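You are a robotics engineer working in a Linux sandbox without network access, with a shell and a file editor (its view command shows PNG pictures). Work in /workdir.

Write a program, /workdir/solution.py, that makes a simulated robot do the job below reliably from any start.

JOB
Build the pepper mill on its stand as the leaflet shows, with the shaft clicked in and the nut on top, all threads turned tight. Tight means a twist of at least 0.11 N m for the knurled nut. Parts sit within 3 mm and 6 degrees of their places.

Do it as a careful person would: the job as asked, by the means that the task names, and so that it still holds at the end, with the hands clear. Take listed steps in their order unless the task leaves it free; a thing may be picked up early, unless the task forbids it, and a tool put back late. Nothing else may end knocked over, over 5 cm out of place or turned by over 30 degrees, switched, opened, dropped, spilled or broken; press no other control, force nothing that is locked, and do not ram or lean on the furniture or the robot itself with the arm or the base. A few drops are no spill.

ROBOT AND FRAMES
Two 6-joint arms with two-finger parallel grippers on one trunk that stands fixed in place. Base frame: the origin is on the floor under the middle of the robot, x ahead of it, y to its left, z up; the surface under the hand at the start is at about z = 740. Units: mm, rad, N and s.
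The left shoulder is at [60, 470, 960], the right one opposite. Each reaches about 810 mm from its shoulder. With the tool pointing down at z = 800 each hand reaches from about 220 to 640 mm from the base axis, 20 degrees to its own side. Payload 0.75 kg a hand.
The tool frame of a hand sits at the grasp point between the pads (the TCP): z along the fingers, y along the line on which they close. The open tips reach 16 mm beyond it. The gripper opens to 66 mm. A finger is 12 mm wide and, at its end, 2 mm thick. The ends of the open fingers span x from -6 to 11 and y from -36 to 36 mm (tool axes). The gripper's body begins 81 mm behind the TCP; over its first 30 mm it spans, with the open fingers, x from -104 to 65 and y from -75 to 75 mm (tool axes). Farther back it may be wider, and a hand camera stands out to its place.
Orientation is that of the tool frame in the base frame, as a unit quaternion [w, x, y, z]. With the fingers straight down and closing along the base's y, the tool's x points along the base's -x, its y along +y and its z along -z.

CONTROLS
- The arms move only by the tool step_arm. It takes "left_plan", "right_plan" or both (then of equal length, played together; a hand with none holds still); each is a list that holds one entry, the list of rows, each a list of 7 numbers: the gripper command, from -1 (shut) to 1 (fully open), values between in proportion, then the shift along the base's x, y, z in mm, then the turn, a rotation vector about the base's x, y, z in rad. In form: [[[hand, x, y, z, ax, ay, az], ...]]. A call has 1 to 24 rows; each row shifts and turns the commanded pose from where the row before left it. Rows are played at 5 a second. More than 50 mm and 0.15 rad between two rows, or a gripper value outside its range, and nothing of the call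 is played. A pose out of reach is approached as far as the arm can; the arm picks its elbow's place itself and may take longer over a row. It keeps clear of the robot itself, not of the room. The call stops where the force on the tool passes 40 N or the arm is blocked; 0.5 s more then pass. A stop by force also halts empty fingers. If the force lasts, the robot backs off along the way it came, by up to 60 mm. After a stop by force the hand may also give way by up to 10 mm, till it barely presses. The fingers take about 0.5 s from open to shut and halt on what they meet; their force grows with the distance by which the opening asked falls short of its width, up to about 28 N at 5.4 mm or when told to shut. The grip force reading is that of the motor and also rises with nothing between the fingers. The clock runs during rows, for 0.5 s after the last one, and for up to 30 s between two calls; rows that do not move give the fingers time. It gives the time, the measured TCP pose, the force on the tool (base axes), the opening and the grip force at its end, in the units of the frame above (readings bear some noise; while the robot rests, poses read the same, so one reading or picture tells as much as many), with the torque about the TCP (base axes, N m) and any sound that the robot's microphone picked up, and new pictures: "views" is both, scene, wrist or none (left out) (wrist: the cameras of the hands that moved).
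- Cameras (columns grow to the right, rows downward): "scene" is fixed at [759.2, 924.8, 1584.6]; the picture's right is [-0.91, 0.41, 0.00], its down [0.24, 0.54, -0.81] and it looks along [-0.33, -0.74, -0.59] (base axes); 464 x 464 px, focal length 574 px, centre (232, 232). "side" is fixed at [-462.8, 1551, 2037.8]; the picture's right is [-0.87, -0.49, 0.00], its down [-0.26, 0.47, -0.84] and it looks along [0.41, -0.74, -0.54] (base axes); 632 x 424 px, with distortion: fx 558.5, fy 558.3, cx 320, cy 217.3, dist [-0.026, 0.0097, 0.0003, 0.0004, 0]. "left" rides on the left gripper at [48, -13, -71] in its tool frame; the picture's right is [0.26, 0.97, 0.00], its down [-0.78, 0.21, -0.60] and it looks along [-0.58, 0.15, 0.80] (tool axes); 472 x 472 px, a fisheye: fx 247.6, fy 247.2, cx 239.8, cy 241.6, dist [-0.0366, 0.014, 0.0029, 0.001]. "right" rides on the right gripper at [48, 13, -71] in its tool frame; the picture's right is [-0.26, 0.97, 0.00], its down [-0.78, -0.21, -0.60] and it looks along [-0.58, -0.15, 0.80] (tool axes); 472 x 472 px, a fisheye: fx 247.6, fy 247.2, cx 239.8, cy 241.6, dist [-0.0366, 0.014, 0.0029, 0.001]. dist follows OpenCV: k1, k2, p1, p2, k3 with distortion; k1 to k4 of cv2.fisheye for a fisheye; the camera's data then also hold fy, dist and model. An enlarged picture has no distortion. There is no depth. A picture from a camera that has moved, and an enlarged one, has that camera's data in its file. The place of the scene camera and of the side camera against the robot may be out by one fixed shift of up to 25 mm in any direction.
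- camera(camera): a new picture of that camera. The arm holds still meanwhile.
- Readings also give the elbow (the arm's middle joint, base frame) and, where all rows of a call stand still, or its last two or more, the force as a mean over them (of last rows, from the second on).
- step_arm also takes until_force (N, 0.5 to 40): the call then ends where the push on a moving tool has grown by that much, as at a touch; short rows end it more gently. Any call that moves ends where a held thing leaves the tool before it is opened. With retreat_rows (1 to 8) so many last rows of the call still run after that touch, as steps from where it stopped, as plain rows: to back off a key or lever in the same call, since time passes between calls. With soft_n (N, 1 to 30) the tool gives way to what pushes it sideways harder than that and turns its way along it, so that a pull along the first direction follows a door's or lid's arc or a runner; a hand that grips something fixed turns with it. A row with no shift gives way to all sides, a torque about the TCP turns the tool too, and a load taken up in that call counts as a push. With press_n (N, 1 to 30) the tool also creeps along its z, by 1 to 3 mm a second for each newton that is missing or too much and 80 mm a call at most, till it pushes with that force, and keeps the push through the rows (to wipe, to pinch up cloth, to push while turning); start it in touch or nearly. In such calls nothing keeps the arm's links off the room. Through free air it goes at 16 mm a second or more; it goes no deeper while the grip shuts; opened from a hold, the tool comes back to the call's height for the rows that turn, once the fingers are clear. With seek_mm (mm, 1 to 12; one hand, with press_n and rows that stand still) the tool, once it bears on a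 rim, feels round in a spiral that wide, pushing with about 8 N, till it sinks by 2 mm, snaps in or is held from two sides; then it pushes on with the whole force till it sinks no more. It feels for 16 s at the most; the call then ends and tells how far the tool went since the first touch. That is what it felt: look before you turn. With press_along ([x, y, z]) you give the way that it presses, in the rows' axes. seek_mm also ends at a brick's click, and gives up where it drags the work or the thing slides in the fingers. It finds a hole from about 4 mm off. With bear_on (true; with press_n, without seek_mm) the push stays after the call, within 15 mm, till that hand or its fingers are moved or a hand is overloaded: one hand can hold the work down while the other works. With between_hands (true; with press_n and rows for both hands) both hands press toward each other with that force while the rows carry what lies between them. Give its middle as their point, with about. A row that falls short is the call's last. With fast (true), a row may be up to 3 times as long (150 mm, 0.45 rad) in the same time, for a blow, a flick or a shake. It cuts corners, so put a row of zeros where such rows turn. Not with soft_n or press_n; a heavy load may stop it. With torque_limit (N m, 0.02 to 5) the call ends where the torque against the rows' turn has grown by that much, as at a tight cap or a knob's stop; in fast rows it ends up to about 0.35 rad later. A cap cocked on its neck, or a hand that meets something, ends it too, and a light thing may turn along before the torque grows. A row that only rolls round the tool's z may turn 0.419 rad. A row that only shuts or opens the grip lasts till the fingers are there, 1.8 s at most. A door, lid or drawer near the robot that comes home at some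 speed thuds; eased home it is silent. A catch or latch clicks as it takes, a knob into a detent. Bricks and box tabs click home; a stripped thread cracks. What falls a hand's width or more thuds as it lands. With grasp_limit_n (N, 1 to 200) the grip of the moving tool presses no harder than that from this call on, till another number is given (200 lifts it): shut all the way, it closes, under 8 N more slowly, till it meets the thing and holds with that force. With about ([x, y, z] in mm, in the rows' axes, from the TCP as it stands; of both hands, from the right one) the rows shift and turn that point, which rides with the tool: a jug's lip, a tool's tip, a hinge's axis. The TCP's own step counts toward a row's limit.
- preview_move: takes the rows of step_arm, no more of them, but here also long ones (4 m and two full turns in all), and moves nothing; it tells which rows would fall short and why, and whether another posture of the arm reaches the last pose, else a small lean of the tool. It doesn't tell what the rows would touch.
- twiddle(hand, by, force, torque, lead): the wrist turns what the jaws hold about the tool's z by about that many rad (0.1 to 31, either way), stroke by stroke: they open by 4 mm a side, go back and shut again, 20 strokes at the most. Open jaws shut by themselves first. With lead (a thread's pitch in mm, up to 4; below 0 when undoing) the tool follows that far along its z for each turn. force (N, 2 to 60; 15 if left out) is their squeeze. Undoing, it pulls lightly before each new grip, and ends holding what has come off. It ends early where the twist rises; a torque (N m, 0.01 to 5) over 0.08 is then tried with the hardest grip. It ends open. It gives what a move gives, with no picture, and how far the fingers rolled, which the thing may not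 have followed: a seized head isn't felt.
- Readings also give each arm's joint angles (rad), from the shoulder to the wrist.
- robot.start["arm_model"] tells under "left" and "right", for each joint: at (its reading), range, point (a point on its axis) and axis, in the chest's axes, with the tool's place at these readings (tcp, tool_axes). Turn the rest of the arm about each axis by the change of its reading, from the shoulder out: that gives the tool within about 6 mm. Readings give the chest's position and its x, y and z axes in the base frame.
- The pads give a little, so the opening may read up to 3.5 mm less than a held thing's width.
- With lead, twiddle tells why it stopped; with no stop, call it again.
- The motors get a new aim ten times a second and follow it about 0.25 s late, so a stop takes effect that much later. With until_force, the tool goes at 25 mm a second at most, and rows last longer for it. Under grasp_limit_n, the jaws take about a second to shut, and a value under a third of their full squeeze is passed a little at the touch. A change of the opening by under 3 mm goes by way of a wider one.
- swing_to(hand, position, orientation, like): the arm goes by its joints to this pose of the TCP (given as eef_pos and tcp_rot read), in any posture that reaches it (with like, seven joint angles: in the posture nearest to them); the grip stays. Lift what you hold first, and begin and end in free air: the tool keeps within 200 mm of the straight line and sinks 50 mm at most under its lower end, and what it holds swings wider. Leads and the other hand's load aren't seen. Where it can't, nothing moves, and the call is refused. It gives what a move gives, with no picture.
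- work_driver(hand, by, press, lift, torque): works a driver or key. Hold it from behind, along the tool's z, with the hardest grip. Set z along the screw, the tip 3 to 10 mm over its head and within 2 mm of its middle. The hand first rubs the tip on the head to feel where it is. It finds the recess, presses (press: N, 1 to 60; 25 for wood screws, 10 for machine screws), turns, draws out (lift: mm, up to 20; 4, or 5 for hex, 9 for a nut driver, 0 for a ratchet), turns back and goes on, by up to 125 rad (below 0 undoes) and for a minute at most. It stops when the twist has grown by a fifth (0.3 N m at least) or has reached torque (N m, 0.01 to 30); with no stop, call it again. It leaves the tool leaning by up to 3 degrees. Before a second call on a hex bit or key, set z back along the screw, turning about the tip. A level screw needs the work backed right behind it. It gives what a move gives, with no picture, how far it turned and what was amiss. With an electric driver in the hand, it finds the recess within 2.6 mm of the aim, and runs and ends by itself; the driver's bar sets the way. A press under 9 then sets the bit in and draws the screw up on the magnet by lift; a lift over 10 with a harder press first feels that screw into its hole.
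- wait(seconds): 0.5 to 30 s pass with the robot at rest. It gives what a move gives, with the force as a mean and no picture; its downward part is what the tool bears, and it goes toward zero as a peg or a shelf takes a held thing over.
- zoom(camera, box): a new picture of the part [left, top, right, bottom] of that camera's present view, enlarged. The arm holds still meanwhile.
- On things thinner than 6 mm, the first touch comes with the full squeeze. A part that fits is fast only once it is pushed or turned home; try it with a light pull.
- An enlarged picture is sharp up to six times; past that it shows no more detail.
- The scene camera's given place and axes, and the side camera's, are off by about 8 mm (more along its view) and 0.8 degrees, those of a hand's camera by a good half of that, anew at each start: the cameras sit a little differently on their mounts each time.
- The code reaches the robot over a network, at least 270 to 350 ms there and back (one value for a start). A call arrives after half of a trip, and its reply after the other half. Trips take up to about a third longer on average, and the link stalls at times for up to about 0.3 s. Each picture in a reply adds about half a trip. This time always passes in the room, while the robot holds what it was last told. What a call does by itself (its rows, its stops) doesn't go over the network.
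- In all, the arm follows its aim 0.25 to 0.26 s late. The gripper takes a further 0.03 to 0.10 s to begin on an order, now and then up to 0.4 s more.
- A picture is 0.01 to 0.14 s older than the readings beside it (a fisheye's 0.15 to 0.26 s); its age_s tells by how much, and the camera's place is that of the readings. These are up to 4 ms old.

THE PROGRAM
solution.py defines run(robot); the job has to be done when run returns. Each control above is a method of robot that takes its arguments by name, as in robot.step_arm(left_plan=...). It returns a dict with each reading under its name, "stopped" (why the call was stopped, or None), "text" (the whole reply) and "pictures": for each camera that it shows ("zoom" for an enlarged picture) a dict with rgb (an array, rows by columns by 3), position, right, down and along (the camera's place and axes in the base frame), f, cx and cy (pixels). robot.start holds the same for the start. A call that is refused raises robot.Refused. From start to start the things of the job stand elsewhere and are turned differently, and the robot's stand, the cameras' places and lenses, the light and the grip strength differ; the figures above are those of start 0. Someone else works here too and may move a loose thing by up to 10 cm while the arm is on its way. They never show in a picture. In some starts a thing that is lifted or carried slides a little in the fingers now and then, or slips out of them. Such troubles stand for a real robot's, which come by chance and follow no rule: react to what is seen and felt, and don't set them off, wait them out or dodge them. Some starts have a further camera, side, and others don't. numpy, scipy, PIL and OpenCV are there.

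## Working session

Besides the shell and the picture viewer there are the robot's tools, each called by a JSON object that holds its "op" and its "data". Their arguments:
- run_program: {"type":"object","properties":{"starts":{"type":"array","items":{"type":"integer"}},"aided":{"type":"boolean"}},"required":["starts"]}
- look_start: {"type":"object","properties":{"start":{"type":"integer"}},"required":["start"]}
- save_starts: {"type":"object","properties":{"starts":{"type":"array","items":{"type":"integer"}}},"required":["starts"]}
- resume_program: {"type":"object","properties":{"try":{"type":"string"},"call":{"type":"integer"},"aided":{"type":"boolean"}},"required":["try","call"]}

Start 0 reads:
time_s: 0.0
left_eef_pos: [281.3, 70.4, 1074.7]
left_tcp_rot: [-0.003, 0.0, 1.0, 0.006]
left_force: [0.6, 0.5, -0.7]
left_torque: [0.01, 0.01, 0.0]
left_opening: 66.0
left_grip_force: 0.0
left_joint angles: [1.065, 0.374, 0.0, 1.007, 0.0, 1.775, 1.063]
left_elbow: [139.9, 326.2, 1217.0]
right_eef_pos: [343.2, -239.5, 1044.0]
right_tcp_rot: [-0.004, 0.0, 1.0, -0.003]
right_force: [-1.5, 0.3, -0.6]
right_torque: [0.02, 0.0, -0.03]
right_opening: 66.0
right_grip_force: 0.1
right_joint angles: [0.682, 0.028, 0.0, 1.592, 0.0, 1.534, 0.684]
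right_elbow: [113.0, -427.0, 1257.9]
chest position: [-0.0, 0.1, 960.0]
chest axes: [[1.0, 0.0004, 0.0], [-0.0004, 1.0, 0.0], [0.0, 0.0, 1.0]]
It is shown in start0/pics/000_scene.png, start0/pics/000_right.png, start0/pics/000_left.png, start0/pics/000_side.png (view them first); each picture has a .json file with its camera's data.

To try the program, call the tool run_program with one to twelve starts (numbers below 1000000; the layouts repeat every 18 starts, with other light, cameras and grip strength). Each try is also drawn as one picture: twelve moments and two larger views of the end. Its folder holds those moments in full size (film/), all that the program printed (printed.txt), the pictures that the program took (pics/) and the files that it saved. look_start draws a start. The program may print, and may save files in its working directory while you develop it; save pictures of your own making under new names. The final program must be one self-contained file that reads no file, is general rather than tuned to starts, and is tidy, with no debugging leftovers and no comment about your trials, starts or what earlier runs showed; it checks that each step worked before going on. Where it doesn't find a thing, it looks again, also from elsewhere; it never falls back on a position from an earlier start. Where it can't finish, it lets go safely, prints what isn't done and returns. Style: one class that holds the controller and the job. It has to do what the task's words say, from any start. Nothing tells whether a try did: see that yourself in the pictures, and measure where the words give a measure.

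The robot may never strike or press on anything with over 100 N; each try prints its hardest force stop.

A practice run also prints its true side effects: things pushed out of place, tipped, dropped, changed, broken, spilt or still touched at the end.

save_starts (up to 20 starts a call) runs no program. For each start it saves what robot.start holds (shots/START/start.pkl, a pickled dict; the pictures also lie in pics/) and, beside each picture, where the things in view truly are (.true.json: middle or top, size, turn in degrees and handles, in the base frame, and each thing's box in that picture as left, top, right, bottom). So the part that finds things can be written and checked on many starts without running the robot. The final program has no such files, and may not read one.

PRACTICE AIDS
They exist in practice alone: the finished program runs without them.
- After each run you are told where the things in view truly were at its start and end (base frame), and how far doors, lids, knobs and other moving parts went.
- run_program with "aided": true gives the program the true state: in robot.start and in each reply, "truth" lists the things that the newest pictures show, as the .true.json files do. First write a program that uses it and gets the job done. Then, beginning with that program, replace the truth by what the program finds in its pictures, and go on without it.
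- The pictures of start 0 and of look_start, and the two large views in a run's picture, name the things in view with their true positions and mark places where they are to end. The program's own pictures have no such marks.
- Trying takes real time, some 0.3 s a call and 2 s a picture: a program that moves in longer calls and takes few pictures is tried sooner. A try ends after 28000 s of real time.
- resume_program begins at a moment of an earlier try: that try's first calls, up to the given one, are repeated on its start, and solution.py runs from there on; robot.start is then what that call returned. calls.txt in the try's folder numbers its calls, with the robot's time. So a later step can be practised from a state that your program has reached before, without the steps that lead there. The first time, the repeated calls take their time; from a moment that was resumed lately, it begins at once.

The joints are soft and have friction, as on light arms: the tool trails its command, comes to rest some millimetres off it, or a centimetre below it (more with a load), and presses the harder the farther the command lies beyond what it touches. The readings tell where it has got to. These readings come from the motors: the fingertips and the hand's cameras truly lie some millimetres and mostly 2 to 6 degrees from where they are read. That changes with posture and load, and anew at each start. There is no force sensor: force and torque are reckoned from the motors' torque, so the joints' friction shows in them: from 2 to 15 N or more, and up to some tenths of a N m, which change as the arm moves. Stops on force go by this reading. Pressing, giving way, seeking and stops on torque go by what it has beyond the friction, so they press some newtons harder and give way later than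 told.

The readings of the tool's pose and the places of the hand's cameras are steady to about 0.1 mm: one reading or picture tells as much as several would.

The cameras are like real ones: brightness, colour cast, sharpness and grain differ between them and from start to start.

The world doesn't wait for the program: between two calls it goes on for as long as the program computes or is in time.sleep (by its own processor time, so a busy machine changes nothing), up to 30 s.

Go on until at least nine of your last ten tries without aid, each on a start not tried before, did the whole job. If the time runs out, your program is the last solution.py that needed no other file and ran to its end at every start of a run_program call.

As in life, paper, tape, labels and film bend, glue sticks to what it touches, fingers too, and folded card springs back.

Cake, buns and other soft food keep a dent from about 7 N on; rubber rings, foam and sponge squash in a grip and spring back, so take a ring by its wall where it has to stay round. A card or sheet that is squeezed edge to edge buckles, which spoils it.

```bash
cd /workdir; ls -laR . | head -60; cat start0/pics/*.json | head -150; nproc; python3 -V
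```

```text
.:
total 16
drwxr-xr-x  4 agent agent 4096 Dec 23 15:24 .
drwxr-xr-x 22 root  root  4096 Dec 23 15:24 ..
drwxr-xr-x  2 agent agent 4096 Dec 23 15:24 pics
drwxr-xr-x  3 agent agent 4096 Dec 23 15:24 start0

./pics:
total 8
drwxr-xr-x 2 agent agent 4096 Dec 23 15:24 .
drwxr-xr-x 4 agent agent 4096 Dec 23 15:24 ..

./start0:
total 12
drwxr-xr-x 3 agent agent 4096 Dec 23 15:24 .
drwxr-xr-x 4 agent agent 4096 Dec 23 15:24 ..
drwxr-xr-x 2 agent agent 4096 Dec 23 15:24 pics

./start0/pics:
total 1316
drwxr-xr-x 2 agent agent   4096 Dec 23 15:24 .
drwxr-xr-x 3 agent agent   4096 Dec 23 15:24 ..
-rw-r--r-- 1 agent agent    269 Jan  1  1970 000_left.json
-rw-r--r-- 1 agent agent 333952 Jan  1  1970 000_left.png
-rw-r--r-- 1 agent agent    272 Jan  1  1970 000_right.json
-rw-r--r-- 1 agent agent 321071 Jan  1  1970 000_right.png
-rw-r--r-- 1 agent agent    195 Jan  1  1970 000_scene.json
-rw-r--r-- 1 agent agent 330602 Jan  1  1970 000_scene.png
-rw-r--r-- 1 agent agent    275 Jan  1  1970 000_side.json
-rw-r--r-- 1 agent agent 331451 Jan  1  1970 000_side.png
{"position": [233.8, 56.5, 1145.7], "right": [-0.2547, 0.9669, 0.0125], "down": [0.7803, 0.1977, 0.5934], "along": [0.5713, 0.1609, -0.8048], "f": 247.6, "cx": 239.8, "cy": 241.6, "fy": 247.2, "dist": [-0.0366, 0.014, 0.0029, 0.001], "model": "fisheye", "age_s": 0.215}{"position": [295.4, -225.9, 1115.2], "right": [0.2572, 0.9663, -0.0097], "down": [0.7806, -0.2019, 0.5916], "along": [0.5698, -0.1597, -0.8061], "f": 247.6, "cx": 239.8, "cy": 241.6, "fy": 247.2, "dist": [-0.0366, 0.014, 0.0029, 0.001], "model": "fisheye", "age_s": 0.17}{"position": [759.2, 924.8, 1584.6], "right": [-0.9132, 0.4074, 0.0], "down": [0.2415, 0.5414, -0.8054], "along": [-0.3281, -0.7355, -0.5928], "f": 574.2, "cx": 232.0, "cy": 232.0,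 "age_s": 0.08}{"position": [-462.8, 1551.0, 2037.8], "right": [-0.8732, -0.4873, 0.0], "down": [-0.263, 0.4713, -0.8418], "along": [0.4102, -0.7351, -0.5398], "f": 558.5, "cx": 320.0, "cy": 217.3, "fy": 558.3, "dist": [-0.026, 0.0097, 0.0003, 0.0004, 0], "model": "radial", "age_s": 0.093}2
Python 3.13.15
```

View /workdir/start0/pics/000_scene.png

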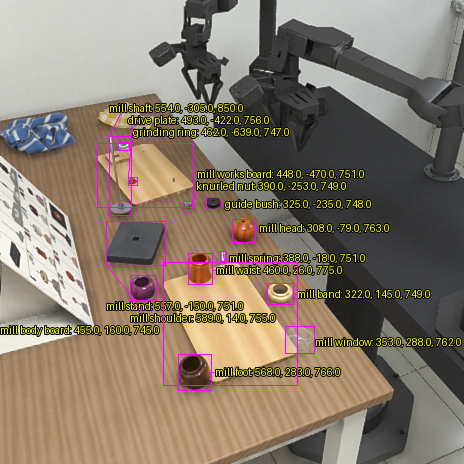

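View /workdir/start0/pics/000_right.png

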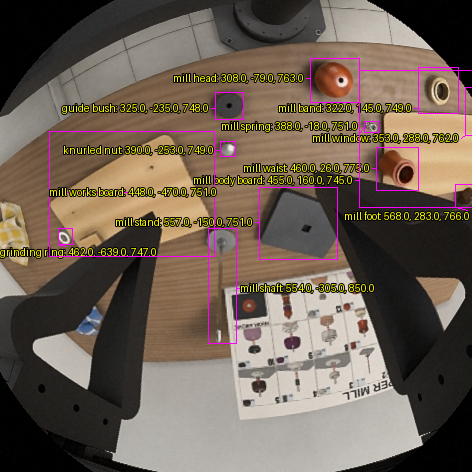

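View /workdir/start0/pics/000_left.png

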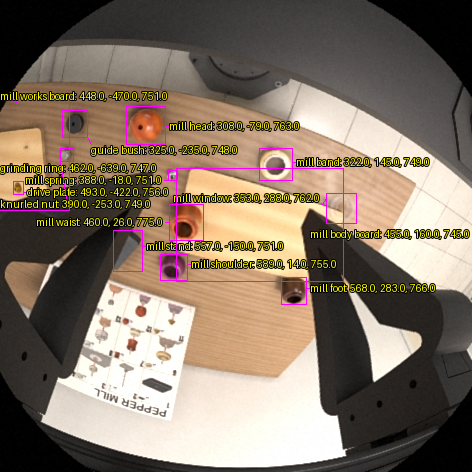

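View /workdir/start0/pics/000_side.png

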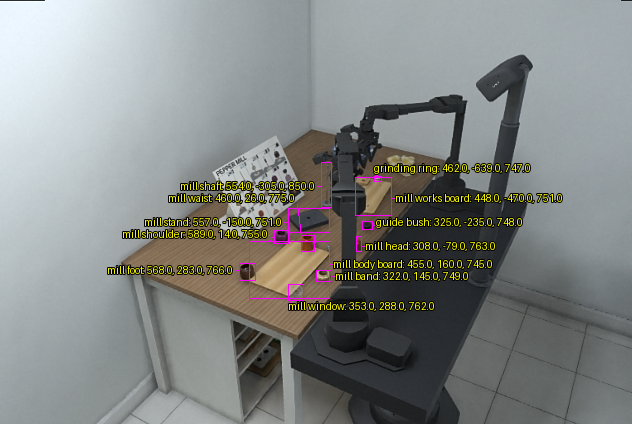

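{"op": "save_starts", "data": {"starts": [0,1,2,3,4,5,6,7,8,9,10,11,12,13,14,15,16,17]}}

```text
shots/0: start.pkl, pics/000_scene.true.json, pics/000_right.true.json, pics/000_left.true.json, pics/000_side.true.json
shots/1: start.pkl, pics/000_scene.true.json, pics/000_right.true.json, pics/000_left.true.json, pics/000_side.true.json
shots/2: start.pkl, pics/000_scene.true.json, pics/000_right.true.json, pics/000_left.true.json, pics/000_side.true.json
shots/3: start.pkl, pics/000_scene.true.json, pics/000_right.true.json, pics/000_left.true.json, pics/000_side.true.json
shots/4: start.pkl, pics/000_scene.true.json, pics/000_right.true.json, pics/000_left.true.json, pics/000_side.true.json
shots/5: start.pkl, pics/000_scene.true.json, pics/000_right.true.json, pics/000_left.true.json, pics/000_side.true.json
shots/6: start.pkl, pics/000_scene.true.json, pics/000_right.true.json, pics/000_left.true.json, pics/000_side.true.json
shots/7: start.pkl, pics/000_scene.true.json, pics/000_right.true.json, pics/000_left.true.json, pics/000_side.true.json
shots/8: start.pkl, pics/000_scene.true.json, pics/000_right.true.json, pics/000_left.true.json, pics/000_side.true.json
shots/9: start.pkl, pics/000_scene.true.json, pics/000_right.true.json, pics/000_left.true.json, pics/000_side.true.json
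shots/10: start.pkl, pics/000_scene.true.json, pics/000_right.true.json, pics/000_left.true.json, pics/000_side.true.json
shots/11: start.pkl, pics/000_scene.true.json, pics/000_right.true.json, pics/000_left.true.json, pics/000_side.true.json
shots/12: start.pkl, pics/000_scene.true.json, pics/000_right.true.json, pics/000_left.true.json, pics/000_side.true.json
shots/13: start.pkl, pics/000_scene.true.json, pics/000_right.true.json, pics/000_left.true.json, pics/000_side.true.json
shots/14: start.pkl, pics/000_scene.true.json, pics/000_right.true.json, pics/000_left.true.json, pics/000_side.true.json
shots/15: start.pkl, pics/000_scene.true.json, pics/000_right.true.json, pics/000_left.true.json, pics/000_side.true.json
shots/16: start.pkl, pics/000_scene.true.json, pics/000_right.true.json, pics/000_left.true.json, pics/000_side.true.json
shots/17: start.pkl, pics/000_scene.true.json, pics/000_right.true.json, pics/000_left.true.json, pics/000_side.true.json
```

```bash
cd /workdir; ls -R shots | head -40; cat shots/0/pics/*scene*.true.json; python3 -c "
import pickle
d=pickle.load(open('shots/0/start.pkl','rb'))
for k,v in d.items():
    if k=='pictures':
        for c,p in v.items(): print(c,{a:(b if a!='rgb' else b.shape) for a,b in p.items()})
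    else: print(k,repr(v))
"; pip list 2>/dev/null
```

```text
shots:
0
1
10
11
12
13
14
15
16
17
2
3
4
5
6
7
8
9

shots/0:
pics
start.pkl

shots/0/pics:
000_left.json
000_left.png
000_left.true.json
000_right.json
000_right.png
000_right.true.json
000_scene.json
000_scene.png
000_scene.true.json
000_side.json
000_side.png
000_side.true.json

shots/1:
pics
{"time_s": 0.0, "things": [{"name": "mill stand", "centre": [557.0, -150.0, 751.0], "size": [140.0, 110.0, 22.0], "yaw": -121.0, "tilt": 0, "foot_top_z": [740.0, 762.0], "box": [106, 221, 165, 265]}, {"name": "grinding ring", "centre": [462.0, -639.0, 747.0], "size": [32.0, 32.0, 14.0], "yaw": -92.0, "tilt": 0, "foot_top_z": [740.0, 754.0], "box": [118, 142, 129, 150]}, {"name": "mill spring", "centre": [388.0, -18.0, 751.0], "size": [12.0, 12.0, 22.0], "yaw": 174.0, "tilt": 0, "foot_top_z": [740.0, 762.0], "box": [220, 251, 225, 261]}, {"name": "mill foot", "centre": [568.0, 283.0, 766.0], "size": [56.0, 56.0, 41.0], "yaw": -135.0, "tilt": 13, "foot_top_z": [737.0, 794.0], "box": [178, 354, 211, 390]}, {"name": "mill band", "centre": [322.0, 145.0, 749.0], "size": [55.0, 55.0, 19.0], "yaw": 23.0, "tilt": 0, "foot_top_z": [740.0, 759.0], "box": [267, 283, 293, 304]}, {"name": "mill waist", "centre": [460.0, 26.0, 775.0], "size": [53.0, 53.0, 50.0], "yaw": -86.0, "tilt": 0, "foot_top_z": [750.0, 800.0], "box": [188, 253, 212, 284]}, {"name": "mill window", "centre": [353.0, 288.0, 762.0], "size": [54.0, 54.0, 29.0], "yaw": -141.0, "tilt": 18, "foot_top_z": [736.0, 787.0], "box": [285, 326, 314, 353]}, {"name": "mill shoulder", "centre": [589.0, 14.0, 755.0], "size": [56.0, 56.0, 30.0], "yaw": 65.0, "tilt": 0, "foot_top_z": [740.0, 770.0], "box": [130, 275, 156, 300]}, {"name": "guide bush", "centre": [325.0, -235.0, 748.0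], "size": [39.0, 39.0, 16.0], "yaw": 147.0, "tilt": 0, "foot_top_z": [740.0, 756.0], "box": [206, 197, 221, 209]}, {"name": "drive plate", "centre": [493.0, -422.0, 756.0], "size": [26.0, 26.0, 12.0], "yaw": -123.0, "tilt": 0, "foot_top_z": [750.0, 762.0], "box": [128, 177, 137, 185]}, {"name": "mill head", "centre": [308.0, -79.0, 763.0], "size": [56.0, 56.0, 46.0], "yaw": -95.0, "tilt": 0, "foot_top_z": [740.0, 785.0], "box": [232, 219, 255, 242]}, {"name": "mill shaft", "centre": [554.0, -305.0, 850.0], "size": [52.0, 52.0, 220.0], "yaw": 153.0, "tilt": 0, "foot_top_z": [740.0, 960.0], "box": [109, 136, 131, 215]}, {"name": "knurled nut", "centre": [390.0, -253.0, 749.0], "size": [22.0, 22.0, 18.0], "yaw": 12.0, "tilt": 0, "foot_top_z": [740.0, 758.0], "box": [183, 201, 192, 209]}, {"name": "mill body board", "centre": [455.0, 160.0, 745.0], "size": [300.0, 180.0, 10.0], "yaw": -90.0, "tilt": 0, "foot_top_z": [740.0, 750.0], "box": [163, 262, 297, 385]}, {"name": "mill works board", "centre": [448.0, -470.0, 751.0], "size": [300.0, 180.0, 22.0], "yaw": -83.0, "tilt": 0, "foot_top_z": [740.0, 762.0], "box": [97, 143, 193, 207]}]}stopped None
text 'time_s: 0.0\nleft_eef_pos: [281.3, 70.4, 1074.7]\nleft_tcp_rot: [-0.003, 0.0, 1.0, 0.006]\nleft_force: [0.6, 0.5, -0.7]\nleft_torque: [0.01, 0.01, 0.0]\nleft_opening: 66.0\nleft_grip_force: 0.0\nleft_joint angles: [1.065, 0.374, 0.0, 1.007, 0.0, 1.775, 1.063]\nleft_elbow: [139.9, 326.2, 1217.0]\nright_eef_pos: [343.2, -239.5, 1044.0]\nright_tcp_rot: [-0.004, 0.0, 1.0, -0.003]\nright_force: [-1.5, 0.3, -0.6]\nright_torque: [0.02, 0.0, -0.03]\nright_opening: 66.0\nright_grip_force: 0.1\nright_joint angles: [0.682, 0.028, 0.0, 1.592, 0.0, 1.534, 0.684]\nright_elbow: [113.0, -427.0, 1257.9]\nchest position: [-0.0, 0.1, 960.0]\nchest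 axes: [[1.0, 0.0004, 0.0], [-0.0004, 1.0, 0.0], [0.0, 0.0, 1.0]]'
time_s 0.0
left_eef_pos [281.3, 70.4, 1074.7]
left_tcp_rot [-0.003, 0.0, 1.0, 0.006]
left_force [0.6, 0.5, -0.7]
left_torque [0.01, 0.01, 0.0]
left_opening 66.0
left_grip_force 0.0
left_joint angles [1.065, 0.374, 0.0, 1.007, 0.0, 1.775, 1.063]
left_elbow [139.9, 326.2, 1217.0]
right_eef_pos [343.2, -239.5, 1044.0]
right_tcp_rot [-0.004, 0.0, 1.0, -0.003]
right_force [-1.5, 0.3, -0.6]
right_torque [0.02, 0.0, -0.03]
right_opening 66.0
right_grip_force 0.1
right_joint angles [0.682, 0.028, 0.0, 1.592, 0.0, 1.534, 0.684]
right_elbow [113.0, -427.0, 1257.9]
chest position [-0.0, 0.1, 960.0]
chest axes [[1.0, 0.0004, 0.0], [-0.0004, 1.0, 0.0], [0.0, 0.0, 1.0]]
scene {'position': array([ 759.2,  924.8, 1584.6]), 'right': array([-0.9132,  0.4074,  0.    ]), 'down': array([ 0.2415,  0.5414, -0.8054]), 'along': array([-0.3281, -0.7355, -0.5928]), 'f': 574.2, 'cx': 232.0, 'cy': 232.0, 'age_s': 0.08, 'rgb': (464, 464, 3)}
right {'position': array([ 295.4, -225.9, 1115.2]), 'right': array([ 0.2572,  0.9663, -0.0097]), 'down': array([ 0.7806, -0.2019,  0.5916]), 'along': array([ 0.5698, -0.1597, -0.8061]), 'f': 247.6, 'cx': 239.8, 'cy': 241.6, 'fy': 247.2, 'dist': array([-0.0366,  0.014 ,  0.0029,  0.001 ]), 'model': 'fisheye', 'age_s': 0.17, 'rgb': (472, 472, 3)}
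left {'position': array([ 233.8,   56.5, 1145.7]), 'right': array([-0.2547,  0.9669,  0.0125]), 'down': array([0.7803, 0.1977, 0.5934]), 'along': array([ 0.5713,  0.1609, -0.8048]), 'f': 247.6, 'cx': 239.8, 'cy': 241.6, 'fy': 247.2, 'dist': array([-0.0366,  0.014 ,  0.0029,  0.001 ]), 'model': 'fisheye', 'age_s': 0.215, 'rgb': (472, 472, 3)}
side {'position': array([-462.8, 1551. , 2037.8]), 'right': array([-0.8732, -0.4873,  0.    ]), 'down': array([-0.263 ,  0.4713, -0.8418]), 'along': array([ 0.4102, -0.7351, -0.5398]), 'f': 558.5, 'cx': 320.0, 'cy': 217.3, 'fy': 558.3, 'dist': array([-0.026 ,  0.0097,  0.0003,  0.0004,  0.    ]), 'model': 'radial', 'age_s': 0.093, 'rgb': (424, 632, 3)}
arm_model {'left': {'at': [1.065, 0.37402, 0.0, 1.00636, 0.00052, 1.77448, 1.06308], 'range': [[-3.05433, 3.05433], [-1.81514, 1.22173], [0.0, 0.0], [0.03491, 3.10669], [-3.05433, 3.05433], [-1.8326, 2.19911], [-3.05433, 3.05433]], 'point': [[60.0, 470.0, -48.1], [60.0, 470.0, 0.0], [60.0, 470.0, 0.0], [140.0, 325.6, 257.5], [235.1, 153.8, 295.4], [282.7, 67.9, 314.3], [282.0, 69.1, 209.5]], 'axis': [[0.0, 0.0, -1.0], [0.8748, 0.4845, 0.0], [0.0, 0.0, 0.0], [0.8748, 0.4845, 0.0], [-0.4757, 0.859, -0.1893], [0.8749, 0.4844, -0.0004], [0.0068, -0.0114, 0.9999]], 'slides': [False, False, False, False, False, False, False], 'tcp': [281.4, 70.2, 114.6], 'tool_axes': [[-1.0, 0.0012, 0.006], [0.0013, 0.9999, 0.0114], [-0.006, 0.0114, -0.9999]]}, 'right': {'at': [0.6833, 0.02758, 0.0, 1.59209, -0.00035, 1.53345, 0.68365], 'range': [[-3.05433, 3.05433], [-1.81514, 1.22173], [0.0, 0.0], [0.03491, 3.10669], [-3.05433, 3.05433], [-1.8326, 2.19911], [-3.05433, 3.05433]], 'point': [[60.0, -470.0, -48.0], [60.0, -470.0, 0.0], [60.0, -470.0, 0.0], [112.6, -427.2, 298.2], [267.5, -301.1, 288.5], [344.9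, -238.0, 283.6], [344.0, -238.8, 178.9]], 'axis': [[0.0, 0.0, 1.0], [-0.6313, 0.7755, 0.0], [0.0, 0.0, 0.0], [-0.6313, 0.7755, 0.0], [0.7746, 0.6306, -0.0488], [-0.6314, 0.7755, -0.0003], [-0.0087, -0.0074, -0.9999]], 'slides': [False, False, False, False, False, False, False], 'tcp': [343.3, -239.5, 83.9], 'tool_axes': [[-1.0, 0.0011, 0.0079], [0.0011, 1.0, -0.0074], [-0.0079, -0.0074, -0.9999]]}}
```

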